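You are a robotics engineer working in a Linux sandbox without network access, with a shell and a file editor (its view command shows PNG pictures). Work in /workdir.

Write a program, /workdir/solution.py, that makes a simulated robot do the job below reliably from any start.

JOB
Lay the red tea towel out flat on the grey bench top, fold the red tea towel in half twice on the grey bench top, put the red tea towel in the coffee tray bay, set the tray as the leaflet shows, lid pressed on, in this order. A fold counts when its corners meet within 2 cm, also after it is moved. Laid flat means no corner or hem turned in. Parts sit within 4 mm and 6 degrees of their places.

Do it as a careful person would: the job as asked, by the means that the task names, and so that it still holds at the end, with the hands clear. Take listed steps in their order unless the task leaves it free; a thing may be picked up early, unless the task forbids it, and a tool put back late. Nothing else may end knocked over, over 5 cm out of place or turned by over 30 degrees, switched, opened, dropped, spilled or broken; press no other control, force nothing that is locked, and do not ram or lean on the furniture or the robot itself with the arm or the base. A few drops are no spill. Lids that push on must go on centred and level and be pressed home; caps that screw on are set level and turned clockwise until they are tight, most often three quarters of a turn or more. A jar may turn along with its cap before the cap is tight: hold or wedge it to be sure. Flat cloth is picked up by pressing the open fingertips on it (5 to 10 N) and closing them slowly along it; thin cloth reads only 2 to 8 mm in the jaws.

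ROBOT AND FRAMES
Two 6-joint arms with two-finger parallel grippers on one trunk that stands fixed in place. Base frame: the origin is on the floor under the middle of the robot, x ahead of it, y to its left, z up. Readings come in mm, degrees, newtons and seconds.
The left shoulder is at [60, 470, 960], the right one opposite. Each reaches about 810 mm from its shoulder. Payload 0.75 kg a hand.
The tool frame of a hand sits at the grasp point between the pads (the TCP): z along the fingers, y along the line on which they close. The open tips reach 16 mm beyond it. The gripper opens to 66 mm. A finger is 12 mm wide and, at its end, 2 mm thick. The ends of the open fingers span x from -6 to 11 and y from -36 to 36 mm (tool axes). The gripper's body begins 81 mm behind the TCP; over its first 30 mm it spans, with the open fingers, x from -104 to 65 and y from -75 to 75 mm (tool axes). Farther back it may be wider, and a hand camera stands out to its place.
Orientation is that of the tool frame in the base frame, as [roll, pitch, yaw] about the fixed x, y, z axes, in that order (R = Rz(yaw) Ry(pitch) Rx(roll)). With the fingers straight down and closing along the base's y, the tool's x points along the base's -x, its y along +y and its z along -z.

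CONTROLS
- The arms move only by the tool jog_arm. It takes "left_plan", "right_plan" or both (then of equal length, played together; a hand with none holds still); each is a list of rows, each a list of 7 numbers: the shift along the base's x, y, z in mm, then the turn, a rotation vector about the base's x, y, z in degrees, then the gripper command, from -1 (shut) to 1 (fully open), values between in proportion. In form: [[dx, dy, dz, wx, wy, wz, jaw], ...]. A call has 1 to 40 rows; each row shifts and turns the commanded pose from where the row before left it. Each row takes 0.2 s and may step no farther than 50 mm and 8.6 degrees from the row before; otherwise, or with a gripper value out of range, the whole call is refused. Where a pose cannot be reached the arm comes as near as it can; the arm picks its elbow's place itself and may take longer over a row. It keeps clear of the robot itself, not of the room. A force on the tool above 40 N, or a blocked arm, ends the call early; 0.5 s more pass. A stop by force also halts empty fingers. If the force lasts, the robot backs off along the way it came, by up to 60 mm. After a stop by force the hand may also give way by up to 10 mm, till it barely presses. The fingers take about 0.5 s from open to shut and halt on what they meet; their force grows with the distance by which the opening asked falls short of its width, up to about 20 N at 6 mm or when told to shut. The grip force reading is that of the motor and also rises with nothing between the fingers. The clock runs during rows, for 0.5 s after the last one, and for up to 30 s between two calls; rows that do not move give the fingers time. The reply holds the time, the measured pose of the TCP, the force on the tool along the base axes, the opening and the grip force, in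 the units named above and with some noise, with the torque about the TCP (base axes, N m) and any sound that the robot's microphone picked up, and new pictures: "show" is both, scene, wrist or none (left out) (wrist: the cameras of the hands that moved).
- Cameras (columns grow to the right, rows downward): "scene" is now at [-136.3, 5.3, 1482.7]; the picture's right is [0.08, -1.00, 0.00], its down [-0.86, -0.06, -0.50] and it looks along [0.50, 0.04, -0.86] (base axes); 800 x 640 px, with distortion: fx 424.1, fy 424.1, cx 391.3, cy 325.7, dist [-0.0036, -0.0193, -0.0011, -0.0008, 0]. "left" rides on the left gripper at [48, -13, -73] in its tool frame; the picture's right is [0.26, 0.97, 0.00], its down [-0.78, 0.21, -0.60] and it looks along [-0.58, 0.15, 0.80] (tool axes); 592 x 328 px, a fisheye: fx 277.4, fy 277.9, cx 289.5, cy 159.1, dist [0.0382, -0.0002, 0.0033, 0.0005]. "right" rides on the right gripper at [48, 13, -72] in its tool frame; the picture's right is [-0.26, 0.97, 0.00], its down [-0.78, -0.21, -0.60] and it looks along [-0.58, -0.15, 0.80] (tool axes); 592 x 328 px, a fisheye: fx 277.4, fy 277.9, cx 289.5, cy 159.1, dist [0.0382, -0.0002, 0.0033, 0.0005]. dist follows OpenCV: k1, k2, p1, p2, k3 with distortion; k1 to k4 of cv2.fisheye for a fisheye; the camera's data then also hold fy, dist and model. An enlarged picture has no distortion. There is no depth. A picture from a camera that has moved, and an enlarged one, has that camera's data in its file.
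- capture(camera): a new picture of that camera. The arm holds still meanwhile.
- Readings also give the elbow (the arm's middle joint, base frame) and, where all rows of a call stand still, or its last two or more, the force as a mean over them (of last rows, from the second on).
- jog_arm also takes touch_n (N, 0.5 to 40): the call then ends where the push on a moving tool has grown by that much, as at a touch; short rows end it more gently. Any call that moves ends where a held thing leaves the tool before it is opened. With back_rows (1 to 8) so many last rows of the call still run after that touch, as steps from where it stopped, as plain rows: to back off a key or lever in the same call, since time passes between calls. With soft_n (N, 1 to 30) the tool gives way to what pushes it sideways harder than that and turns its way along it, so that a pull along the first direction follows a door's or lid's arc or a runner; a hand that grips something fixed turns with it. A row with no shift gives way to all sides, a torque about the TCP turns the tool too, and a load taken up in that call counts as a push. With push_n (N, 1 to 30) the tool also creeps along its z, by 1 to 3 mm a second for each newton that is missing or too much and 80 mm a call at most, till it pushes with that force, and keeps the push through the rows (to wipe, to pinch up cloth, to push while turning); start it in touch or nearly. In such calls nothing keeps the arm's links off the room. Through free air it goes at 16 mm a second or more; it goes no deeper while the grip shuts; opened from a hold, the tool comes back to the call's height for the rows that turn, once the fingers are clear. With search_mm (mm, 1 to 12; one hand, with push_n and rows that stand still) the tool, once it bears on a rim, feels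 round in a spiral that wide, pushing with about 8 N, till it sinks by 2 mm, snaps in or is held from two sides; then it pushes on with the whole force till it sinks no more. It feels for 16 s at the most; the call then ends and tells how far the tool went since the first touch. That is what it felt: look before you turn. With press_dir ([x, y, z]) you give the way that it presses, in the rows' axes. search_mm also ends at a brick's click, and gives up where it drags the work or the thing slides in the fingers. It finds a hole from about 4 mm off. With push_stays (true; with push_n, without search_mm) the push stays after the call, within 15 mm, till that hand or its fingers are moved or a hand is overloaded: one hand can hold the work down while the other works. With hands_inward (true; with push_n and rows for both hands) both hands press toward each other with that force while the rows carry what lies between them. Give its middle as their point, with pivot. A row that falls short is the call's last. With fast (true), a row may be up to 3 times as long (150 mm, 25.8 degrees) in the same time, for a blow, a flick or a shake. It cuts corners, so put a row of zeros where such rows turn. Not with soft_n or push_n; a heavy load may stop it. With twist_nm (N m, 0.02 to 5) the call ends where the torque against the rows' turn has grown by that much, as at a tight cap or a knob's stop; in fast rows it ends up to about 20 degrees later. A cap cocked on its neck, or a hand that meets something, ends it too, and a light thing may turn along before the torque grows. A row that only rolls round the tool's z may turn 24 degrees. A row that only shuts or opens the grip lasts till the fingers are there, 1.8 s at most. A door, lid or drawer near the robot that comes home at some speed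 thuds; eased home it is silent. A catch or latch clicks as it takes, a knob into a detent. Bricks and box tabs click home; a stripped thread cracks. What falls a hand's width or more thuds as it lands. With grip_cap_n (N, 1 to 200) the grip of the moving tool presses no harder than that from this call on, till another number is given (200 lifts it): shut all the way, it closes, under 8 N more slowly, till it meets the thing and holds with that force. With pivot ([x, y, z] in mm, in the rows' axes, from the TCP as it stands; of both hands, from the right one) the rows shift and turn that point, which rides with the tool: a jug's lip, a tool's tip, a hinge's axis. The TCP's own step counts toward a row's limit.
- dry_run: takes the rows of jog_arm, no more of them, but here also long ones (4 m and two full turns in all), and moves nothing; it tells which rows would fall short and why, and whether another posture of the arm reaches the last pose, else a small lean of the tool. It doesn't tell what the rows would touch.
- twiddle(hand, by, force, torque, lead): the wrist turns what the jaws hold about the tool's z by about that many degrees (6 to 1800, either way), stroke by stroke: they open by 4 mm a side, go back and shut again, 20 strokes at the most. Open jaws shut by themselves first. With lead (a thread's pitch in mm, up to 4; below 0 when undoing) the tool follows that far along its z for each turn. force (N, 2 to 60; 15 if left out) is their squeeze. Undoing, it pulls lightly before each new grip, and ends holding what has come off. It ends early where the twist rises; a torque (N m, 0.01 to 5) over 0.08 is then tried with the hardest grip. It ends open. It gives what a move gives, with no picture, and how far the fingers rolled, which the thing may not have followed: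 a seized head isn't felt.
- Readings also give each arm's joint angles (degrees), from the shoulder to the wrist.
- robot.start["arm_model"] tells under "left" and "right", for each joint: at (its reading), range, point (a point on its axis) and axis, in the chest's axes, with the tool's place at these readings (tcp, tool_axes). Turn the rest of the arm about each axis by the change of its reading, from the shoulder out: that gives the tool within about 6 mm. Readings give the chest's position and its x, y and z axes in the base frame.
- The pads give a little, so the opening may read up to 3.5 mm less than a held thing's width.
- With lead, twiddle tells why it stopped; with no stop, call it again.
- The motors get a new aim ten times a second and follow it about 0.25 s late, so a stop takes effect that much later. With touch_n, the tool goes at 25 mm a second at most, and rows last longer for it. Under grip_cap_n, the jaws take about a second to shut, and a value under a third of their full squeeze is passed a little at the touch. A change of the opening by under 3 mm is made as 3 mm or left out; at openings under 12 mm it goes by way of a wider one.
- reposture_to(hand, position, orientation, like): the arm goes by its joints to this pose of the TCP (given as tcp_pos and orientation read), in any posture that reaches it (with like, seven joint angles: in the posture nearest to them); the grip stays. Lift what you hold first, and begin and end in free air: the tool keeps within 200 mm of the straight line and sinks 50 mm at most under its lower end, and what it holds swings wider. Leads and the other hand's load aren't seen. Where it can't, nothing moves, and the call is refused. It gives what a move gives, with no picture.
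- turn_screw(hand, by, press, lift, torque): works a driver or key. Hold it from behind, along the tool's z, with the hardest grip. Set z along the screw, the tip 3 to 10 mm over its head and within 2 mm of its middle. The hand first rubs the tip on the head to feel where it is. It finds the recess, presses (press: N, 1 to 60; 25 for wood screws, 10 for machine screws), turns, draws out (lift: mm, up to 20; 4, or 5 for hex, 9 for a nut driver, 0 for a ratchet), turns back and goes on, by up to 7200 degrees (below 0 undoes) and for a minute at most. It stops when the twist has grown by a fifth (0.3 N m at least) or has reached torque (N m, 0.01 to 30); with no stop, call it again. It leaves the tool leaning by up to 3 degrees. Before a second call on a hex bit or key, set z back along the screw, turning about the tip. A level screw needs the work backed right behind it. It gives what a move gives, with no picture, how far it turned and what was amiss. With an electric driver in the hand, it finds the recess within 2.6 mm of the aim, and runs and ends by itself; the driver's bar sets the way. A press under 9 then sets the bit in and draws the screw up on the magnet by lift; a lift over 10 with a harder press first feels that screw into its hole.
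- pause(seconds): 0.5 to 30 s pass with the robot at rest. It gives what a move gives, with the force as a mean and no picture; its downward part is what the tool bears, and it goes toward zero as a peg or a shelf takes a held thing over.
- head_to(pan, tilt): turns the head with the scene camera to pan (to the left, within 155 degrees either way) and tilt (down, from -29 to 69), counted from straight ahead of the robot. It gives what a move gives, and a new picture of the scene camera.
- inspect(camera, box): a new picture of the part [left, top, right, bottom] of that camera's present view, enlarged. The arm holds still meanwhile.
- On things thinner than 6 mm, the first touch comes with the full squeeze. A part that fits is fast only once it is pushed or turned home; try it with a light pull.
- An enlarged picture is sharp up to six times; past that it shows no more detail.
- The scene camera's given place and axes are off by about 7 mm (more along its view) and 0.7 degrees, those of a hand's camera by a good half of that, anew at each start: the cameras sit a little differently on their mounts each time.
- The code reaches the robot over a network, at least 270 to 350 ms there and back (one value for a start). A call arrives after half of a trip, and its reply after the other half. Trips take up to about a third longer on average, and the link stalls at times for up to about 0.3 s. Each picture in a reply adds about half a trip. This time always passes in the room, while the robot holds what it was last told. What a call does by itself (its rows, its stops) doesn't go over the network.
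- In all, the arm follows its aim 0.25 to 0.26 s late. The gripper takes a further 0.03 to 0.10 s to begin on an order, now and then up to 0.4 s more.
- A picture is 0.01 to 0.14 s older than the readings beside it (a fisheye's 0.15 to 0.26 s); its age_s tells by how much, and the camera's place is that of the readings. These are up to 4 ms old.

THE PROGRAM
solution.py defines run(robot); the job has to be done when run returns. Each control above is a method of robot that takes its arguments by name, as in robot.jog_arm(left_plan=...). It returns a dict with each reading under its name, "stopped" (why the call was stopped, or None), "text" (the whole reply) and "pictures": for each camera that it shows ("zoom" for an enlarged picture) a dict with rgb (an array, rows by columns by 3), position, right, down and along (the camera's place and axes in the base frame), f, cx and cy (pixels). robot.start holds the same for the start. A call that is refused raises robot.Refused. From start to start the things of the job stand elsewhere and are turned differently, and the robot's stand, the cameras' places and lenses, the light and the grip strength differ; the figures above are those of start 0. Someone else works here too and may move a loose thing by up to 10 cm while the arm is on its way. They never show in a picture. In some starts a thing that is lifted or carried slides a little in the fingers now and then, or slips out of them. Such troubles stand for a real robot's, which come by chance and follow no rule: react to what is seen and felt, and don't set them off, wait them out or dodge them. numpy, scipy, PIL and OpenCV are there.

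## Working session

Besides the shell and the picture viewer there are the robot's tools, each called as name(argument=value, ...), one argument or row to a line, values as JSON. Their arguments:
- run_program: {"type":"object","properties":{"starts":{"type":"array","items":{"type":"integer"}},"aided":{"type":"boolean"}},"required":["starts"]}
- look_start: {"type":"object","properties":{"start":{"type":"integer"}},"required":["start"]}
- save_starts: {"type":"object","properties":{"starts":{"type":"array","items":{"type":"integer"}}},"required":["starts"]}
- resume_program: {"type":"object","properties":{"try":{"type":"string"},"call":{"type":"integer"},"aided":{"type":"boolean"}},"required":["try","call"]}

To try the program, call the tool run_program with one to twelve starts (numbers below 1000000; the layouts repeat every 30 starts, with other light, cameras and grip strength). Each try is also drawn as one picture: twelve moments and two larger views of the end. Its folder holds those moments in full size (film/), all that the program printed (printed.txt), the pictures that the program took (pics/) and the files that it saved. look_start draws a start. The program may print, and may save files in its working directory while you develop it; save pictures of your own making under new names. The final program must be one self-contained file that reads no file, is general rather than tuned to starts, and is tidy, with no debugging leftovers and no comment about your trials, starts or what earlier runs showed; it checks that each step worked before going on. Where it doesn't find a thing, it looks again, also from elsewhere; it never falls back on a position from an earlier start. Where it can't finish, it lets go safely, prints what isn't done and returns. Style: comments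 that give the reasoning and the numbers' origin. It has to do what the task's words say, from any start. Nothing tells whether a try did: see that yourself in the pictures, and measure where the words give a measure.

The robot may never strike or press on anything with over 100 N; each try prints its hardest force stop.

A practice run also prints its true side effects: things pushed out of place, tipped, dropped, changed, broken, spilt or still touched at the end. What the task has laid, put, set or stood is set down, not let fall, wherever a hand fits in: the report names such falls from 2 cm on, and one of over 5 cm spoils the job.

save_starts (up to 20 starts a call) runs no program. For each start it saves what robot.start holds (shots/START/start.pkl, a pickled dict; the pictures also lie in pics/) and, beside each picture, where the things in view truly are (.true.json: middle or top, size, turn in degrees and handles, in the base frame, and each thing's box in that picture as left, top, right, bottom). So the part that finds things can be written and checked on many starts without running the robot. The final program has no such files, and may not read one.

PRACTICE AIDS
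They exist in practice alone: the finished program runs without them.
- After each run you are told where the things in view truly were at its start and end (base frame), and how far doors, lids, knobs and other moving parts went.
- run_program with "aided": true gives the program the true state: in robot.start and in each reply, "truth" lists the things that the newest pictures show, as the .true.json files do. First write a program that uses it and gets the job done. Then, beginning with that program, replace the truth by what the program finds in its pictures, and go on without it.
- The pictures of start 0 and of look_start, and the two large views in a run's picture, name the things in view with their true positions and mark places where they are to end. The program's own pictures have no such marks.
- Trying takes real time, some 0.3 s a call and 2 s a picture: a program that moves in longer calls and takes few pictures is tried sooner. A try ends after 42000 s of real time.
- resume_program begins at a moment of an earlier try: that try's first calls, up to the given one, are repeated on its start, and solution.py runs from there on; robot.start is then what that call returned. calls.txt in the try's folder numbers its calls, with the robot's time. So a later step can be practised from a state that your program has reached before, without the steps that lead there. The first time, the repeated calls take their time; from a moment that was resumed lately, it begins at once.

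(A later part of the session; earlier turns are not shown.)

```bash
cd /workdir && cat dev/cloth.py
```

```text
# ---------------------------------------------------------------------------
# Handling cloth
# ---------------------------------------------------------------------------

AHEAD = vec(1, 0, 0)
SCOOP_WIDTH = 64


def pressing(newtons):
    return dict(push_n=newtons, press_dir=[0, 0, -1])


def holding(arm):
    """Empty jaws shut to 0.0 mm, or stop short of that with no force. One layer of cloth reads 1 to 2 mm."""
    return arm.jaw < -0.9 and arm.width > 0.3 and arm.bot.now[arm.name + "_grasp_force"] > 0.8


def keep(*arms):
    if not all(map(holding, arms)):
        L('   widths',[a.width for a in arms]) #D
        raise Undone("the towel left the fingers")


def travel(arm, p, R, height=880):
    """A way to a pose: straight up to a height that clears everything on the bench, across, and down."""
    start = at_height(arm.p, max(arm.p[2], height)), arm.R
    return [start, *arm.arc(at_height(p, max(p[2], height)), R, start=start), (p, R)]


def reaching(arm, tips, R):
    """The pose with the fingertips at a point, swung outward from R only as far as the reach demands."""
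    for lean in range(0, 60, 3):
        Q = leaning(R, toward(arm.bearing(tips)), lean)
        roll = arm.joints(tips - Q @ TIPS, Q)[5]
        Q = Q @ about_z(np.clip(roll, -165, 165) - roll)
        if arm.reaches(tips - Q @ TIPS, Q):
            break
    return tips - Q @ TIPS, Q


def upright(arm, spot, closing, tilts=(-9, 6), side=None):
    """Fingers closing along a level direction, leaning about it only as far as the reach demands."""
    if side is None:
        side = max(heading(closing) + vec(90, -90), key=lambda side: abs(wrap(side - arm.bearing(spot))))
    outward = toward(side) * np.sign(toward(side) @ (spot - arm.shoulder))
    for lean in range(0, 46, 3):
        R = leaning(down(side), outward, lean)
        if all(arm.reaches(at_height(spot, BENCH - 4) - TIP * R[:, 2], leaning(R, closing, tilt)) for tilt in tilts):
            return R
    raise Undone("it lies out of reach")


def park(bot, *arms):
    """Take hands to the sides, out of the head's view."""
    ways = {}
    for arm in arms:
        p = vec(300, 680 * arm.side, 1040)
        ways[arm] = travel(arm, p, arm.radial(p, 90, np.clip(arm.joints(arm.p, arm.R)[5], -90, 90)), 900)
    bot.move(ways, step=48, twist=8.4)


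def try_pinch(bot, hems, Rs, thick):
    Rs, touch, plans = dict(Rs), {}, {}

    def over(arm, height, tilt=0):
        R = leaning(Rs[arm], hems[arm].inward, tilt)
        return at_height(hems[arm].spot, height) - R @ TIPS, R

    def aim(arm):
        slope = Rs[arm][2, 1] * flat(Rs[arm][:, 1])
        hems[arm].align(arm.look(), 25, lambda p: touch[arm] + (p - arm.tips) @ slope)
    bot.move({arm: travel(arm, *over(arm, BENCH + 45, -9), 880 if dist(arm.tips, hem.spot) > 50 else 0)
              for arm, hem in hems.items()}, width=FULL_WIDTH, step=45)
    for arm, hem in hems.items():
        arm.calibrate()
        hem.align(arm.look(), 32)
    for arm, hem in hems.items():
        # The hand's true lean is off by some degrees, and a finger that hovers catches nothing. So it lands
        # on its inner finger and rolls over until the torque tells that the outer one bears too.
        arm.move(over(arm, BENCH + 25, -9), over(arm, BENCH + 13, -9), step=12, width=hem.width + 6)
        arm.rows(still(arm, 6), **pressing(6))
        arm.rows([[0, 0, 0, *(0.8 * np.cross(hem.inward, UP)), arm.jaw]] * 23, twist_nm=0.15, **pressing(6))
        hem.lv=rotation_vector(arm.R@Rs[arm].T)@np.cross(hem.inward,UP) #D
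        Rs[arm], touch[arm] = arm.R, arm.tips[2]
        arm.move((arm.p + 20 * UP, None), over(arm, touch[arm] + 14), step=12, width=hem.width)
    for arm, hem in hems.items():
        aim(arm)
        arm.settle(*over(arm, touch[arm] + 6), step=8)
        L('    ',arm.name[0],'shift',hem.shift[:2],'level %.1f z %.0f'%(hem.lv,touch[arm])) #D
        # Closing, the hand follows so that the inner finger keeps its place, and rolls to keep the outer one down.
        widths = np.append(np.linspace(arm.width, 12, 7), [0, 0, 0])
        rolls = np.diff(np.degrees(thick / np.maximum(widths, 14)))
        plans[arm] = still(arm, 8) + [[*(hem.sweep * less / 2 * hem.inward), *(roll * np.cross(hem.inward, UP)), jaw_for(width)]
                                      for less, roll, width in zip(-np.diff(widths), rolls, widths[1:])]
    bot.rows(plans, **pressing(max(hem.push for hem in hems.values())))
    bot.move({arm: [(arm.p + hem.rise * UP, None)] for arm, hem in hems.items()}, step=8)
    [held(a,hems[a]) for a in hems] #D


def pinch(bot, hems, Rs=None, thick=0.2, tries=4):
    """Pinch the cloth, {arm: Hem}, and raise it a little. A hand that comes up empty tries again further in."""
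    Rs = Rs or {arm: upright(arm, hem.spot, hem.inward) for arm, hem in hems.items()}
    for _ in range(tries):
        try_pinch(bot, hems, Rs, thick)
        hems = {arm: hem for arm, hem in hems.items() if not holding(arm)}
        if not hems:
            return
        for hem in hems.values():
            hem.depth += 2
    raise Undone("the cloth could not be pinched")


def lower_finger(R):
    """From the TCP to the tip of the lower finger, with the jaws open for scooping."""
    return R @ (TIPS - vec(0, np.sign(R[2, 1]) * SCOOP_WIDTH / 2, 0))


def lower_tip(arm):
    return arm.p + lower_finger(arm.R)


def shut_on_lower(arm):
    """Shut the jaws while the hand follows, so that the lower finger keeps its place under the cloth."""
    widths, lower = np.append(np.linspace(SCOOP_WIDTH, 12, 6), [0, 0, 0]), unit(lower_tip(arm) - arm.tips)
    arm.rows([[*(less / 2 * lower), 0, 0, 0, jaw_for(width)] for less, width in zip(-np.diff(widths), widths[1:])] + [[0] * 6 + [-1]] * 2)


def try_trace(arm, hem, R, holder):
    def at(along, depth, z, aside=0):
        Q = leaning(leaning(R, hem.leg, aside), hem.inward, 45)
        return at_height(hem.corner + along * hem.leg + depth * hem.inward, z) - lower_finger(Q), Q
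    arm.move(*travel(arm, *at(5, -30, BENCH + 30)), width=FULL_WIDTH, step=45)
    arm.calibrate()
    hem.align(arm.look(), 45)
    # Beside the holder the hand also leans away from it, and the finger feels for the bench before it goes under.
    entry = max((holder.tips - hem.corner) @ hem.leg - 48, 85)
    arm.move(at(entry - 45, -26, BENCH + 34, 28), at(entry - 45, -26, BENCH + 18, 28), width=SCOOP_WIDTH, step=28)
    arm.rows(still(arm, 8), **pressing(3))
    floor = lower_tip(arm)[2]
    off = hem_offset(arm.look(), at_height(hem.corner + (entry - 60) * hem.leg, floor), hem.inward)
    arm.move(at(entry - 40, off - 22, floor + 12, 28), at(entry, off - 22, floor + 4, 28), step=9)
    off = max(off, -4)      # a raised hem looks nearer than it is
    arm.go(*at(entry, off + 28, floor + 2, 28), step=7, **pressing(2))
    o = '' #D
    # The finger runs 3 cm in from the hem: nearer to it, the hem curls up and slips off.
    along, depth = 62, 31 + off / 4
    arm.move(at(entry - 12, off + 31, floor + 7, 28), at(max(along, entry - 70), (off + 31 + depth) / 2, floor + 8), step=8)
    # The last stretch goes by sight, until the corner lies 25 mm beside the finger.
    for _ in range(8):
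        arm.go(*at(along, depth, floor + 6), step=8)
        lies, beside = on_finger(arm)
        o += ' %d,%d' % (beside, lies) #D
        if beside < 30:
            shut_on_lower(arm)
            break
        along, depth = along - min(beside - 25, 13), depth - np.clip(lies - 28, 0, 10)
    L(_n[0], '   trace', arm.name[0], hem.shift[:2], 'floor %.0f entry %.0f off %.0f end %.0f %.0f:' % (floor, entry, off, along, depth), o, 'w', arm.width) #D
    return holding(arm)


def trace(arm, hem, R, holder):
    """Take a corner by its faces: a finger goes under the hem where the other hand holds it up, and runs along it."""
    for _ in range(3):
        if try_trace(arm, hem, R, holder):
            return
        arm.grip(SCOOP_WIDTH)
        arm.go(arm.p - 45 * arm.R[:, 2], step=12)
        keep(holder)
    raise Undone("a corner could not be scooped up")


class Pair:
    """Both hands on one edge of the towel, moved as one."""

    def __init__(self, bot, span, Rs, bite=24):
        """`Rs` are the hands' orientations for when the edge runs from right to left; they hold it `bite` mm deep."""
        self.bot, self.span, self.Rs, self.bite, self.arms = bot, span, Rs, bite, (bot.left, bot.right)

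    def pose(self, arm, tips, ahead, lean):
        return reaching(arm, tips, leaning(about_z(ahead) @ self.Rs[arm], toward(ahead), lean))

    def go(self, *way, **how):
        """Waypoints are (the middle between the fingertips, the heading square to the edge, the lean along it)."""
        self.bot.move({arm: [self.pose(arm, middle + arm.side * self.span / 2 * toward(ahead + 90), ahead, lean)
                             for middle, ahead, lean in way] for arm in self.arms}, **how)
        keep(*self.arms)


def drag(bot, paths):
    """Slide the towel under the shut fingertips, {arm: ten points}. Its layers cling to each other more than to the bench."""
    def pose(arm, p, z):
        return reaching(arm, at_height(p, z), leaning(down(arm.bearing(p) + 180), toward(arm.bearing(p)), 12))
    bot.move({arm: travel(arm, *pose(arm, path[0], BENCH + 40)) for arm, path in paths.items()}, width=0, step=45)
    bot.move({arm: [pose(arm, path[0], BENCH + 12)] for arm, path in paths.items()}, step=10)
    bot.rows({arm: still(arm, 8) for arm in paths}, **pressing(3))
    for k in (1, 4, 7):
        bot.move({arm: [pose(arm, p, arm.tips[2]) for p in path[k:k + 3]] for arm, path in paths.items()}, step=4, **pressing(3))
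    bot.move({arm: [(arm.p + 45 * UP, None)] for arm in paths}, step=12)
    park(bot, *paths)


def stroke_off(bot, width, way, path):
    """Both hands open and leave by a path of (mm on, mm up). The rear fingers lay down the flap that stood in the jaws."""
    arms = bot.left, bot.right
    bot.move({arm: [(arm.p, None)] for arm in arms}, width=width)
    bot.call("pause", seconds=0.5)
    bot.move({arm: [reaching(arm, arm.tips + on * way + up * UP, arm.R) for on, up in path] for arm in arms}, step=9)
    park(bot, *arms)


def hang(bot, holder, twist):
    """Hold the towel up so that its lowest corner is at a handy height, and return about where that is."""
    def hold(z):
        p = vec(350, 30 * holder.side, z)
        holder.swing(p, about_z(twist * holder.side) @ holder.radial(p, (1400 - z) * 0.18), step=25)
        bot.call("pause", seconds=1)
        keep(holder)
    hold(1400)
    below = holder.p[2] - neck(bot.zoom(at_height(holder.p, 1120), 440), holder.p)[2]
    hold(np.clip(1150 + below, 1340, 1480))
    return at_height(holder.p, max(holder.p[2] - below, 1020))


def catch_pose(arm, p):
    return about_z(-20 * arm.side) @ arm.radial(p, -25, 180)


def wait_pose(arm):
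    p = at_height(arm.shoulder + 420 * toward(-38 * arm.side), 1150)
    return p, catch_pose(arm, p)


def neck(view, near):
    """The middle of the hanging towel 20 mm above its lowest point, on the upright plane through `near`."""
    points = hanging_outline(view, near)
    low, across = lowest(points), np.cross(UP, unit(flat(near - view.position)))
    band = (points[(np.abs(points[:, 2] - low[2] - 20) < 3) & (np.hypot(*(points - low)[:, :2].T) < 60)] - low) @ across
    return low + 20 * UP + across * (band.min(initial=20) + band.max(initial=-20)) / 2


def catch(bot, arm, holder, twist, deeper):
    """Take the lowest corner of the hanging towel. Returns how far below the holder it hung, or 0."""
    spot = hang(bot, holder, twist)
    plumb = holder.p
    R = catch_pose(arm, spot)
    ahead = unit(flat(R[:, 2]))
    across = np.cross(UP, ahead)
    # The hand's true place is centimetres off up here, so it goes by its own camera: four looks from
    # side to side, of which only those count that show the corner between the fingers.
    origins, rays = [], []
    for _ in range(9):
        arm.go(spot - 110 * ahead + (0, 25, -42, 42)[len(rays)] * across - 30 * UP, R, width=FULL_WIDTH)
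        view = arm.look()
        seen = neck(view, spot)
        if abs((view.position + 95 * unit(seen - view.position) - arm.p) @ R[:, 1]) < 27 and abs(seen[2] - spot[2]) < 45:
            origins.append(view.position)
            rays.append(unit(seen - view.position))
            seen = meet(origins, rays) if len(rays) > 1 else seen
        spot = np.clip(seen, at_height(plumb - 130, 990), plumb + (130, 130, -90))
        if len(rays) == 4:
            break
    arm.go(spot - 50 * ahead - 42 * UP, R)
    grasp = neck(arm.look(), spot) + deeper * ahead
    arm.move((grasp - 45 * UP - 30 * ahead, R), (grasp - 45 * UP, R), (grasp - 15 * UP, R), step=20)
    arm.go(grasp, R, step=8)
    arm.grip(0)
    C=corners(bot); L(_n[0],'  catch',arm.name[0],spot,'len %.0f w %.1f'%(plumb[2]-spot[2],arm.width),'true d',np.sort(np.linalg.norm(C-holder.p,axis=1)).round()) #D
    if holding(arm):
        return plumb[2] - spot[2]
    arm.grip(FULL_WIDTH)
    arm.go(spot - 110 * ahead - 50 * UP, R)
    return 0


def hand_over(bot, holder, taker):
    """The holder lets go, beside the other hand so that the towel falls clear of it."""
    high, low = vec(360, 110 * holder.side, 1300), vec(360, 110 * taker.side, 1200)
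    bot.move({holder: holder.arc(high, holder.radial(high, 30)), taker: taker.arc(low, taker.radial(low, 35, 60 * taker.side))})
    holder.grip(FULL_WIDTH)
    holder.go(holder.p - 90 * toward(holder.bearing(high)))
    p = vec(380, 60 * taker.side, 1320)
    taker.swing(p, taker.radial(p, 20))
```

```bash
cd /workdir && cat dev/spread.py
```

```text
# ---------------------------------------------------------------------------
# The work place
# ---------------------------------------------------------------------------

WORK_VIEW = 8, 47       # the head's pan and tilt that take in all of the bench that the hands reach


class Site:
    """The tray, the leaflet, and the patch of bench where the towel is worked.

    Both hands reach the bench only where the tray stands, so the tray goes to the left for that time."""

    def __init__(self, bot):
        self.bot = bot
        park(bot, bot.left, bot.right)
        self.home = self.tray = look_for(bot, "the tray", -5, 50, self.find_tray)
        self.leaflet = look_for(bot, "the leaflet", *WORK_VIEW, self.find_leaflet)
        x, y, _ = self.home
        self.edge = x - 150 - self.bench_beyond(vec(x - 150, y + 100, BENCH), -AHEAD)
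        self.aside = y + np.clip(self.bench_beyond(vec(x + 170, y + 300, BENCH), toward(90)) + 120, 400, 545)
        # The near hem lies where the hands clear the platform, and the far one keeps off the leaflet's foot.
        self.near = max(self.edge + 25, min(297, self.leaflet[0] - 27 - WIDTH))
        self.middle = float(np.clip(0, y + 72, self.aside - 185 - LENGTH / 2 - 30))
        L('site',self.home,self.leaflet,'0.5 edge %.0f aside %.0f near %.0f middle %.0f'%(self.edge,self.aside-y,self.near,self.middle)) #D

    def find_tray(self):
        poses = lattice(range(330, 560, 8), range(-250, 150, 8), range(-8, 9, 4))
        return calibrate_scene(self.bot, search(Edges(self.bot.scene), TRAY_EDGES, poses, [5, 5, 2])[0])

    def find_leaflet(self):
        poses = self.home * (1, 1, 0) + lattice(range(130, 330, 8), range(-220, 60, 8), range(-12, 13, 3))
        leaflet, merit = search(Edges(self.bot.scene), LEAFLET_EDGES, poses, [5, 5, 2])
        L('leaflet %.2f'%merit) #D
        return leaflet if merit > 0.25 else None

    def read_plan(self):
        self.bot.call("capture", camera="scene")
        leaflet = self.find_leaflet()
        if leaflet is None:
            return None
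        self.leaflet = leaflet
        return read_leaflet(self.bot.zoom(placed(on_plan(BAY), leaflet), 130), leaflet)

    def bench_beyond(self, start, way):
        """How far the pale bench top shows from a point on it in a direction."""
        view = self.bot.scene
        band = grid(start + 300 * way, way, np.cross(UP, way), 300, 60)
        light = np.percentile(sample(view, view.rgb.min(2).astype(np.float32), band), 80, axis=1)
        return float(np.count_nonzero(light > 0.62 * np.percentile(light[:200], 90)))

    def towel(self):
        """The towel as the head sees it: first anywhere on the bench, then enlarged."""
        self.bot.call("capture", camera="scene")
        ring = Spread(self.bot.scene).ring
        pixels = self.bot.scene.pixel(ring)
        return Spread(self.bot.zoom((ring.min(0) + ring.max(0)) / 2, (np.ptp(pixels, axis=0) * (1, 1.25)).max() + 60))

    def pull_tray(self, arm, wall, y):
        """Draw the tray along by the left (1) or the right (-1) wall until its middle is at y. Pushed, it would slew."""
        start = at_height(placed(vec(0, 182.5 * wall, 0), self.tray), 757)
        end = vec(self.home[0], y + 182.5 * wall, 759)
        def pose(tips):
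            R = upright(arm, tips, toward(90), [0], 180)
            return tips - R @ TIPS, R
        arm.move(*travel(arm, *pose(start + 45 * UP)), width=56, step=45)
        arm.settle(*pose(start + 25 * UP), within=3, tries=2)
        arm.go(*pose(start), step=12)
        arm.grip(0, grip_cap_n=200)
        L(_n[0],'  tray w',arm.width) #D
        if arm.width > 3:
            arm.move(*[pose(tips) for tips in np.linspace(start, end, 7)[1:]], step=20)
            self.tray = vec(self.home[0], arm.tips[1] - 182.5 * wall, 0)
        arm.grip(24)
        arm.go(arm.p + 45 * UP, step=15)

    def see_tray(self):
        self.tray = look_for(self.bot, "the tray", WORK_VIEW[0] + 25 * (self.tray[1] > 200), WORK_VIEW[1],
                             lambda: find_tray(self.bot, self.tray))
        L('   tray seen',self.tray) #D
        self.bot.face(*WORK_VIEW)

    is_clear = property(lambda self: self.tray[1] > self.aside - 35)

    def clear(self):
        """Take the tray aside."""
        for _ in range(4):
            if self.is_clear:
                return
            self.pull_tray(self.bot.left, 1, self.aside)
            park(self.bot, self.bot.left)
            self.see_tray()
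        raise Undone("the tray would not slide aside")


# ---------------------------------------------------------------------------
# Laying the towel out
# ---------------------------------------------------------------------------

def pick_up(bot, site):
    """Pinch the towel wherever it lies. Returns the hand that holds it."""
    for attempt in range(6):
        heap = look_for(bot, "the towel", *WORK_VIEW, site.towel)
        spots = heap.ring.mean(0) + RANDOM.normal(0, 25 + 10 * attempt, (30, 3)) * (1, 1, 0)
        spot = max(spots, key=lambda p: min(heap.depth(p), 45) - 0.2 * dist(p, (400, p[1])))
        arm = bot.left if spot[1] > -40 else bot.right
        try:
            pinch(bot, {arm: Patch(spot, toward(arm.bearing(spot) + 90 + (0, 35, -35)[attempt % 3]))}, thick=2, tries=1)
            return arm
        except Undone:
            arm.grip(FULL_WIDTH)
            park(bot, arm)
    raise Undone("the towel could not be picked up")


def take_diagonal(bot, site, holder):
    """Get two opposite corners into the hands. What hangs lowest is a corner, and from there the opposite one."""
    holder.go(*reaching(holder, at_height(holder.tips, max(holder.tips[2], 1020)), holder.R), step=25)
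    p = vec(380, np.clip(holder.p[1], -60, 280), 1350)
    holder.swing(p, holder.radial(p, 10), step=30)
    keep(holder)
    for _ in range(6):
        taker = bot.right if holder is bot.left else bot.left
        if holder is bot.right:
            site.clear()
        taker.swing(*wait_pose(taker), step=45, width=FULL_WIDTH)
        for twist, deeper in ((0, -4), (22, 6), (-20, -14), (10, 0)):
            length = catch(bot, taker, holder, twist, deeper)
            if length:
                break
        else:
            break
        if length > LENGTH + 8 and site.is_clear:
            return
        hand_over(bot, holder, taker)
        holder = taker
    raise Undone("two opposite corners could not be caught")


def lay_triangle(bot, site):
    """Stretch the diagonal and lay it down, both halves trailing."""
    arms = bot.left, bot.right
    x, y = max(site.near, 290), max(site.middle, site.home[1] + 75)
    ways = {arm: vec(350, y + 130 * arm.side, 1200) for arm in arms}
    bot.move({arm: arm.arc(p, arm.radial(p, 25, -125 * arm.side)) for arm, p in ways.items()}, step=25)
    pair = Pair(bot, 455, {arm: down(-90 * arm.side) for arm in arms})
    bot.move({arm: arm.arc(*pair.pose(arm, vec(x + 30, y + 160 * arm.side, 1085), 0, 25)) for arm in arms}, step=25)
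    pair.go((vec(x + 30, y, 1085), 0, 25), step=12)
    pair.go(*[(vec(x + dx, y, BENCH + z), 0, 25) for dx, z in ((-20, 250), (20, 200), (115, 115), (235, 35))], step=20)
    pair.span = 425     # let go under tension, the cloth would spring back in a heap
    pair.go((vec(x + 255, y, BENCH + 28), 0, 25), step=10)


def let_go(bot, arm):
    arm.grip(40)
    arm.move((arm.p + vec(0, 30 * arm.side, 10), None), (arm.p + vec(0, 30 * arm.side, 80), None))
    park(bot, arm)


def take_long_hem(bot, site):
    """Each tip of the triangle shares a long hem with the farther hand. The other hand takes the uppermost tip."""
    triangle, choices = site.towel(), []
    pt(bot,'triangle') #D
    for tip in triangle.corners:
        keeper, arm = sorted((bot.left, bot.right), key=lambda arm: -dist(arm.tips, tip.point))
        legs = sorted(tip.legs, key=lambda leg: -leg @ (keeper.tips - tip.point))
        if 60 < tip.angle < 120 and tip.point[0] < keeper.tips[0] - 110 and 0.72 < dist(keeper.tips, tip.point) / LENGTH < 1.05:
            choices.append((hem_shows(triangle.view, tip.point, legs[0], 230), keeper, arm, Hem(tip.point, *legs, depth=26)))
            L('   tip',tip.point[:2],'ang %.0f blunt %.0f d %.0f shows %.2f'%(tip.angle,tip.blunt,dist(keeper.tips,tip.point),choices[-1][0])) #D
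    shows, keeper, arm, hem = max(choices, key=lambda choice: choice[0], default=(0, None, None, None))
    if shows < 0.7:
        raise Undone("no tip of the triangle lies free")
    let_go(bot, arm)
    hem.sweep = 0
    pinch(bot, {arm: hem})
    return Pair(bot, LENGTH - hem.along - 10, {either: down(90 * arm.side) for either in (arm, keeper)})


def unfold(bot, strip, gap):
    """Take a badly folded strip up again by its upper layer, which is all that fingers catch when both stand on it."""
    depth = 38 + min(gap, 25)
    patches = {arm: Patch(strip.corner(arm.side, -1) - arm.side * 32 * strip.u + depth * strip.v, strip.v)
               for arm in (bot.left, bot.right)}
    for patch in patches.values():
        patch.sweep, patch.push = Pleat.sweep, Pleat.push
    pinch(bot, patches, thick=0)
    return Pair(bot, dist(bot.left.tips, bot.right.tips) + 8, {arm: down(90 * arm.side) for arm in patches}, 70)


def lay_sheet(bot, site, pair):
    """Hang the towel from its long hem and draw it down onto the bench, away from the robot.

    The way starts shallow, which bends the bottom hem back before it bears weight and could tuck under.
    It ends so low that the flap in the jaws cannot fall back beneath the fingers."""
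    hang, span = WIDTH - pair.bite, pair.span

    def at(x, z, lean=15):
        return vec(site.near + x, site.middle, BENCH + z), 0, lean
    pair.span = span - 25
    pair.go(at(60, hang + 70, 0), step=25)
    pair.span = span + 6
    pair.go(at(-20, hang + 50, 0), step=15)
    bot.zoom(vec(site.near-20,site.middle,920),400); bites(bot) #D
    pair.go(at(-63, hang + 30), at(-63, hang + 14), step=12)
    bot.call("pause", seconds=1)
    pair.go(at(40, hang - 32, 0), at(hang - 22, 30, 0), at(hang - 4, 11, 5), step=15)
    bot.zoom(vec(430,site.middle,740),300) #D
    stroke_off(bot, 16, AHEAD, [(22, 0), (38, 3), (38, 40)])
    return site.towel()


def flaws(sheet):
    """By how many mm the outline falls short of a flat towel's, at its worst corner or side."""
    a, b, c, d = corners = sheet.quad()
    sides = [LENGTH - dist(a.point, b.point), LENGTH - dist(c.point, d.point), WIDTH - dist(a.point, c.point), WIDTH - dist(b.point, d.point)]
    L('   sides short',np.array(sides),'blunt',np.array([k.blunt for k in corners]),'ang',np.array([k.angle for k in corners]).round(),'area %.3f'%(sheet.area/LENGTH/WIDTH),len(sheet.corners)) #D
    return max(*sides, *[1.25 * k.blunt for k in corners], 350 * (1 - sheet.area / LENGTH / WIDTH))


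def near_hem(sheet):
    """The left and right end of the near long hem, and the direction from it onto the cloth."""
    a, b = (flat(corner.point) for corner in sheet.quad()[:2])
    if dist(a, b) < LENGTH - 45 or abs(heading(a - b) - 90) > 25 or sheet.area < 0.65 * LENGTH * WIDTH:
        raise Undone("the near hem does not lie free")
    return a, b, np.cross(unit(a - b), UP)


def take_near_hem(bot, site, sheet):
    """Take both corners of the near long hem by their faces. Pinched up, they would come out creased and uneven."""
    left, right = bot.left, bot.right
    a, b, u = near_hem(sheet)
    # A hand that leans for scooping reaches 140 mm back, and the platform begins at x = 196.
    drag(bot, {arm: np.linspace((a + b) / 2 + 120 * u + arm.side * 150 * unit(a - b), vec(365 + 120, site.middle + arm.side * 153, 0), 10)
               for arm in (left, right)})
    a, b, u = near_hem(site.towel())
    pt(bot,'DRAGGED') #D
    v, ahead = unit(a - b), heading(u)
    Rs = {arm: down(90 * arm.side) for arm in (left, right)}
    # A pleat raises the hem for the first finger to go under. It draws each corner in by half its width.
    pinch(bot, {left: Pleat(b + 205 * v, u)}, thick=0)
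    tips, R = at_height(left.tips, BENCH + 45), leaning(leaning(down(ahead + 180), -v, 30), -u, 12)
    left.go(*reaching(left, tips, R), step=10)
    hems = {left: Hem(a - 25 * v - 15 * u, -v, u), right: Hem(b + 30 * v - 15 * u, v, u)}
    trace(right, hems[right], about_z(ahead) @ Rs[right], left)
    left.grip(40)
    tips, R = at_height(b + 20 * v + 21 * u, BENCH + 42), leaning(leaning(down(ahead - 90), v, 12), -u, 15)
    bot.move({left: [(left.p + 70 * UP + 30 * v, None)] * 2, right: [(right.p + 20 * UP, None), reaching(right, tips, R)]}, step=12)
    keep(right)
    trace(left, hems[left], about_z(ahead) @ Rs[left], right)
    pair = Pair(bot, LENGTH - 55, Rs, 27)
    pair.go((at_height((left.tips + right.tips) / 2, BENCH + 55), ahead, 0), step=12)
    for arm, hem in hems.items():
        hem.along = overhang(arm) - 4
        held(arm, hem) #D
    pair.span = LENGTH - hems[left].along - hems[right].along
    return pair, hems


def one_hand(bot):
    """After a mishap: free all hands but one that still holds the towel, and return that one."""
    holder = max((arm for arm in (bot.left, bot.right) if holding(arm)), key=lambda arm: RANDOM.random(), default=None)
    for arm in (bot.left, bot.right):
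        if arm is not holder:
            let_go(bot, arm)
    return holder


def shake_out(bot, site, holder):
    """From a heap, or from the one hand that holds it anyhow, get the towel's long hem into both hands."""
    take_diagonal(bot, site, holder or pick_up(bot, site))
    L(_n[0],'DIAGONAL',bot.clock) #D
    lay_triangle(bot, site)
    return take_long_hem(bot, site)


def lay_flat(bot, site, pair):
    """Laying it again by the near hem turns the towel over, so what was creased in the fingers then hangs free."""
    for last in (False, False, False, True):
        sheet = lay_sheet(bot, site, pair)
        pt(bot,'SHEET') #D
        if flaws(sheet) < 15:   # a flat towel's outline is within 10 mm, and the narrowest turned hem takes off 20
            return sheet
        if last:
            raise Undone("the towel does not lie flat")
        pair, _ = take_near_hem(bot, site, sheet)
        L(_n[0],'NEAR HEM',bot.clock) #D
```

```bash
cd /workdir && cat dev/see.py
```

```text
# ---------------------------------------------------------------------------
# Seeing the towel
# ---------------------------------------------------------------------------

# The towel's size when it lies flat, measured in the head's picture.
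LENGTH, WIDTH = 392.0, 295.0


def red(view, tint=0.33):
    """Red cloth: green and blue both far under red and close to each other, unlike wood."""
    r, g, b = np.moveaxis(cv2.GaussianBlur(view.rgb, (0, 0), 0.8).astype(np.float32) + 4, -1, 0)
    mask = (r - g > 0.17 * r) & (np.abs(g - b) < tint * (r - g)) & (r > 35)
    return cv2.morphologyEx(mask.astype(np.uint8), cv2.MORPH_OPEN, np.ones((3, 3), np.uint8))


def votes(view):
    """1 on cloth, -1 on bare bench, 0 where the dark fingers hide which it is."""
    cloth, light = red(view), view.rgb.max(2)
    bare = (light > 0.4 * np.percentile(light, 90)) & (cloth == 0)
    return cloth.astype(np.float32) - cv2.erode(bare.astype(np.uint8), np.ones((3, 3), np.uint8))


def sample(view, image, points):
    uv = view.pixel(points).astype(np.float32)
    return cv2.remap(image, uv[..., 0], uv[..., 1], cv2.INTER_LINEAR)


def grid(origin, u, v, rows, columns):
    """Points a millimetre apart, so many to either side of an origin along two directions."""
    a, b = np.mgrid[-rows:rows + 1, -columns:columns + 1]
    return origin + a[..., None] * u + b[..., None] * v


def outlines(mask, least=150):
    """Outlines of the patches of a mask, the largest first."""
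    found = cv2.findContours(mask, cv2.RETR_EXTERNAL, cv2.CHAIN_APPROX_NONE)[0]
    return [c[:, 0].astype(float) for c in sorted(found, key=cv2.contourArea, reverse=True)
            if cv2.contourArea(c) >= least]


def meet(origins, rays):
    """The point nearest to some rays."""
    across = [np.eye(3) - np.outer(d, d) for d in rays]
    return np.linalg.solve(sum(across), sum(A @ o for A, o in zip(across, origins)))


def hanging_outline(view, plumb):
    """The outline of the hanging towel, on the upright plane through `plumb` that faces the camera."""
    facing = unit(flat(plumb - view.position))
    for outline in outlines(red(view)):
        d = view.ray(outline)
        points = view.position + d * ((plumb - view.position) @ facing / np.maximum(d @ facing, 0.05))[:, None]
        if np.hypot(*(points - plumb)[:, :2].T).min() < 90:
            return points
    raise Undone("the hanging towel is not in sight")


def lowest(points):
    return points[points[:, 2] < points[:, 2].min() + 1].mean(0)


class Corner:
    """A vertex of the towel's outline with the directions of the two edges that leave it."""

    def __init__(self, ring, i):
        self.tip, self.legs, middles = ring[i], [], []
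        for way in (1, -1):
            leg = ring[(i + way * np.arange(5, 28)) % len(ring)]
            along = np.linalg.svd(leg - leg.mean(0))[2][0]
            self.legs.append(along * np.sign(along @ (leg[-1] - leg[0])))
            middles.append(leg.mean(0))
        self.angle = float(np.degrees(np.arccos(np.clip(self.legs[0] @ self.legs[1], -1, 1))))
        self.point = meet(middles, self.legs) if 40 < self.angle < 140 else self.tip
        self.blunt = dist(self.point, self.tip)


def evenly(outline, pitch):
    """An outline with its points so many mm apart, running anticlockwise."""
    run = np.append(0, np.cumsum(np.linalg.norm(np.diff(outline, axis=0), axis=1)))
    ring = np.column_stack([np.interp(np.arange(0, run[-1], pitch), run, outline[:, k]) for k in range(3)])
    return ring if cv2.contourArea(ring[:, :2].astype(np.float32), oriented=True) > 0 else ring[::-1]


def vertices(ring, reach):
    """Where an outline turns outward by over 34 degrees within so many points to either side. Wavy hems stay under that."""
    back, on = ring - np.roll(ring, reach, 0), np.roll(ring, -reach, 0) - ring
    bend = np.degrees(np.arctan2(np.cross(back, on)[:, 2], (back * on).sum(1)))
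    return np.flatnonzero((bend == ndimage.maximum_filter1d(bend, 2 * reach + 1, mode="wrap")) & (bend > 34))


class Spread:
    """The towel as it lies on the bench: its outline and the corners of that."""

    def __init__(self, view, z=BENCH + 2):
        self.view = view
        patches = [view.on_level(outline, z) for outline in outlines(red(view))]
        # Red things beyond the arms' reach are not the towel.
        patches = [p for p in patches if (abs(np.median(p, 0)[:2] - (480, 100)) < (330, 700)).all()]
        if not patches:
            raise Undone("the towel is not in sight on the bench")
        self.outline = ndimage.gaussian_filter1d(patches[0], 1.5, axis=0, mode="wrap")
        self.ring = evenly(self.outline, 2)
        self.area = cv2.contourArea(self.ring[:, :2].astype(np.float32))
        self.corners = [Corner(self.ring, i) for i in vertices(self.ring, 12)]

    def depth(self, point):
        """How far a point lies inside the outline."""
        return cv2.pointPolygonTest(self.ring[:, :2].astype(np.float32), (float(point[0]), float(point[1])), True)

    def quad(self, ahead=0):
        """The corners near left, near right, far left and far right, looking along a heading."""
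        if len(self.corners) < 4:
            raise Undone("the towel does not show four corners")
        return [max(self.corners, key=lambda c: c.point @ toward(ahead + off)) for off in (135, -135, 45, -45)]


class Hem:
    """Where to pinch a hem: `along` mm from its corner, the inner finger `depth` mm onto the cloth."""

    # How far the hand follows the inner finger in closing (0 to 1), how high it then rises (mm), how hard it presses (N).
    sweep, rise, push = 1, 30, 6

    def __init__(self, corner, leg, other_leg, along=22, depth=24):
        self.corner, self.leg, self.other_leg = flat(corner), unit(flat(leg)), unit(flat(other_leg))
        self.inward = np.cross(UP, self.leg) * np.sign(np.cross(UP, self.leg) @ self.other_leg)
        self.along, self.depth = along, depth
        self.shift = np.zeros(3)    # from where the head saw it to where the hand does

    width = property(lambda self: self.depth + 13)
    spot = property(lambda self: self.corner + self.along * self.leg + (self.depth - self.width / 2) * self.inward)
    grasp = property(lambda self: self.corner + self.along * self.leg + self.depth * self.inward)

    def align(self, view, reach, level=lambda p: BENCH + 2):
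        """Move the corner to where a picture shows it; `level` gives the bench's height in that camera's frame."""
        wedge = grid(self.corner, self.leg, self.other_leg, 80, 80)
        off = grid(np.zeros(2), vec(1, 0), vec(0, 1), 80, 80)
        seen = sample(view, votes(view), wedge + np.multiply.outer(level(wedge), UP))
        gain = seen[::-1, ::-1].cumsum(0).cumsum(1)[::-1, ::-1] - 0.1 * (off * off).sum(-1)
        best = np.unravel_index(np.argmax(np.where(abs(off).max(-1) <= reach, gain, -np.inf)), gain.shape)
        shift = wedge[best] - self.corner
        self.corner, self.shift = wedge[best], self.shift + shift
        return shift

    def to_crease(self, view):
        """How far inward from the corner the cloth ends, as it shows against the bench."""
        band = grid(self.corner + 40 * self.leg + 200 * self.inward + (BENCH + 2) * UP, self.inward, self.leg, 100, 15)
        return 100 + int(np.argmax(sample(view, votes(view), band).sum(1).cumsum()))


class Patch(Hem):
    """Where to pinch with both fingers on the cloth, which needs no aim."""

    def __init__(self, spot, closing):
        super().__init__(spot - 17 * closing, np.cross(UP, closing), closing, 0, 47)

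    def align(self, view, reach, level=None):
        return np.zeros(3)


def hem_offset(view, point, inward, reach=35):
    """How far inward from a point the cloth begins."""
    band = grid(point, inward, np.cross(UP, inward), reach, 20)
    return int(np.argmin(sample(view, votes(view), band).sum(1).cumsum() + abs(np.arange(-reach, reach + 1)))) - reach


class Pleat(Patch):
    """Where to pinch up a pleat square to a hem, which makes an arch of the hem."""

    sweep, push = 0, 10

    def __init__(self, point, across):
        super().__init__(point + 14 * across, np.cross(UP, across))
        self.across = across

    def align(self, view, reach, level=lambda p: BENCH + 2):
        edge = self.spot - 14 * self.across
        shift = hem_offset(view, at_height(edge, level(edge)), self.across, reach) * self.across
        self.corner = self.corner + shift
        return shift


def covered(arm, view, points):
    """Whether the hand's camera shows cloth at points given in tool axes. Its sheen counts too; no wood is that near."""
    return sample(view, red(view, 0.7).astype(np.float32), arm.p + points @ arm.R.T) > 0.5


def run_length(flags):
    """How many flags are set from the start on, passing over stray ones."""
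    return int(np.argmax(np.append(0, np.where(flags, 1, -1).cumsum())))


def on_finger(arm):
    """How far up the lower finger the cloth lies, and how far its corner stands out toward the camera (40: out of sight)."""
    view, lower = arm.look(), vec(0, -np.sign(arm.R[2, 1]), 0)
    tip = TIPS + arm.width / 2 * lower
    depth = run_length(covered(arm, view, grid(tip + 0.5 * lower + vec(2, 0, -25), lower, vec(0, 0, -1), 0, 25))[0])
    plane = grid(tip + vec(30, 0, -np.clip(depth, 12, 30)), vec(1, 0, 0), lower, 24, 14)
    corner = max(plane[covered(arm, view, plane)], key=lambda p: p[0] + 1.7 * p @ lower, default=tip)
    return depth, corner[0] - tip[0] if view.pixel(arm.p + arm.R @ corner)[1] > 7 else 40


def overhang(arm):
    """How far the side hem stands out beyond the shut fingertips, toward the camera."""
    return run_length(covered(arm, arm.look(), grid(TIPS + vec(27, 0, 5), vec(1, 0, 0), vec(0, 1, 0), 20, 7)).any(1)) + 7


def riding_corner(arm):
    """How far the corner that lies on the lower finger stands out on the side away from the camera.

    It is the lowest cloth in the picture, and lies some 27 mm up the finger."""
    view = arm.look()
    for outline in outlines(red(view, 0.7))[:1]:
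        eye, ray = (view.position - arm.tips) @ arm.R, view.ray(outline[np.argmax(outline[:, 1])]) @ arm.R
        return ray[0] * (27 + eye[2]) / ray[2] - eye[0]
    return 0


def creases(view, points):
    """How plainly an edge runs along the rows of a grid of points, 0 to 1. A hem shows as a thin line even on cloth."""
    strip = sample(view, np.log(view.rgb.astype(np.float32) + 10), points)
    step = np.linalg.norm(ndimage.gaussian_filter(strip, (2.5, 1, 0), order=(0, 1, 0)), axis=2)
    return np.clip((step / np.median(step) - 2) / 3, 0, 1)


def hem_shows(view, start, way, length):
    """How much of a hem can be followed from a corner, 0 to 1."""
    seen = creases(view, grid(start + length / 2 * way, way, np.cross(UP, way), length // 2, 50))[::4]
    best = -0.3 * abs(np.arange(-50, 51.0))
    for row in seen:
        best = row + np.maximum(best, ndimage.maximum_filter1d(best, 3) - 0.15)
    return best.max() / len(seen)


def find_end(view, guess, ahead, width, reach=70):
    """The middle of a free end of the cloth and the heading in which it points, found by its three edges."""
    seen, half = votes(view), int(width / 2)
    a, b = np.mgrid[-55:56, -half - 10:half + 11]
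    outside = np.maximum(a, abs(b) - width / 2)
    template = np.where(abs(outside) < 10, -np.sign(outside), 0).astype(np.float32)

    def match(ahead):
        u, v = toward(ahead), toward(ahead + 90)
        plan = sample(view, seen, grid(at_height(guess, BENCH + 2), u, v, 55 + reach, half + 10 + reach))
        _, score, _, (j, i) = cv2.minMaxLoc(cv2.matchTemplate(plan, template, cv2.TM_CCORR))
        return score / abs(template).sum(), flat(guess) + (i - reach) * u + (j - reach) * v, ahead
    score, end, ahead = max(map(match, ahead + np.arange(-24, 25)), key=lambda found: found[0])
    L('   end %.2f'%score,end[:2],'%.0f'%ahead,'guess off',(end-guess)[:2]) #D
    if score < 0.3:
        raise Undone("the towel's far end does not lie flat")
    return end, ahead


class Piece:
    """The folded towel as the head sees it: the least rectangle round it, lengthwise along about a heading."""

    def __init__(self, spread, ahead):
        def extent(ahead):
            return np.percentile(spread.ring @ about_z(ahead)[:, :2], (3, 97), axis=0)
        self.spread = spread
        self.ahead = min(ahead + np.arange(-40, 40, 0.5), key=lambda ahead: np.ptp(extent(ahead), axis=0).prod())
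        self.u, self.v = toward(self.ahead), toward(self.ahead + 90)
        self.length, self.width = np.ptp(extent(self.ahead), axis=0)
        self.middle = extent(self.ahead).mean(0) @ (self.u, self.v)
        L('   piece',self.middle[:2],'%.0f  %.0f x %.0f fill %.3f'%(self.ahead,self.length,self.width,spread.area/self.length/self.width)) #D

    def corner(self, end, side):
        """The corner at the far (1) or near (-1) end, on the left (1) or right (-1) side."""
        return self.middle + end * self.length / 2 * self.u + side * self.width / 2 * self.v

    def gap(self, bot, ends, length, z=BENCH + 3):
        """How far apart the corners lie on the open, right side, for a piece that is to be so long.

        A layer that falls short shows its hem. One that overshoots hides the other, but makes the piece larger."""
        seen = max(stagger(bot, self.corner(end, -1), -end * self.u, self.v, z) for end in ends)
        return max(seen, self.length - length - 4, self.width - WIDTH / 2 - 3)


def innermost_hem(view, corner, edge, inward):
    """How far inside the outline the last hem runs that leaves a corner about along an edge.

    A hem on cloth is a faint but sharp step in brightness, which 44 mm of its length lift out of the weave."""
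    light, steps = np.log(view.rgb[..., 0].astype(np.float32) + 10), []
    for slant in np.linspace(-0.4, 0.4, 21):
        way = unit(edge + slant * inward)
        strip = sample(view, light, grid(corner + 14 * edge + 22 * way + 42 * inward, way / 2, inward / 2, 44, 96))
        fine, broad = (ndimage.gaussian_filter(strip, (4, blur), order=(0, 1)) for blur in (1.1, 2.5))
        steps.append(abs(np.median(fine - broad, 0)))
    plain = np.max(steps, 0) / np.median(steps)
    # The weave alone comes to seven times the median. What is much weaker than an edge beside it is only its echo.
    hems = (plain > 8) & (plain == ndimage.maximum_filter1d(plain, 9)) & (plain > 0.25 * ndimage.maximum_filter1d(plain, 21))
    return np.flatnonzero(hems[12:-12]).max(initial=0) / 2


def stagger(bot, near, u, v, z):
    """How far apart the layers end at a corner of the folded towel. From there, u and v point along its edges.

    Layers that cross make steps in the outline, and the others show by their hems."""
    spread = Spread(bot.zoom(at_height(near + 45 * (u + v), z), 133), z)
    ring = evenly(spread.outline, 0.5)
    close = np.linalg.norm(ring - ring[np.argmin(ring @ (u + v))], axis=1) < 50
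    corner = at_height((ring[close] @ u).min() * u + (ring[close] @ v).min() * v, z)
    ends = [(innermost_hem(spread.view, corner, v, u), innermost_hem(spread.view, corner, u, v))]
    ends += [((ring[i] - corner) @ u, (ring[i] - corner) @ v) for i in vertices(ring, 6) if close[i]]
    checked(bot, spread.view, corner, u, v, ends) #D
    return np.hypot(*np.max(ends, 0))
```

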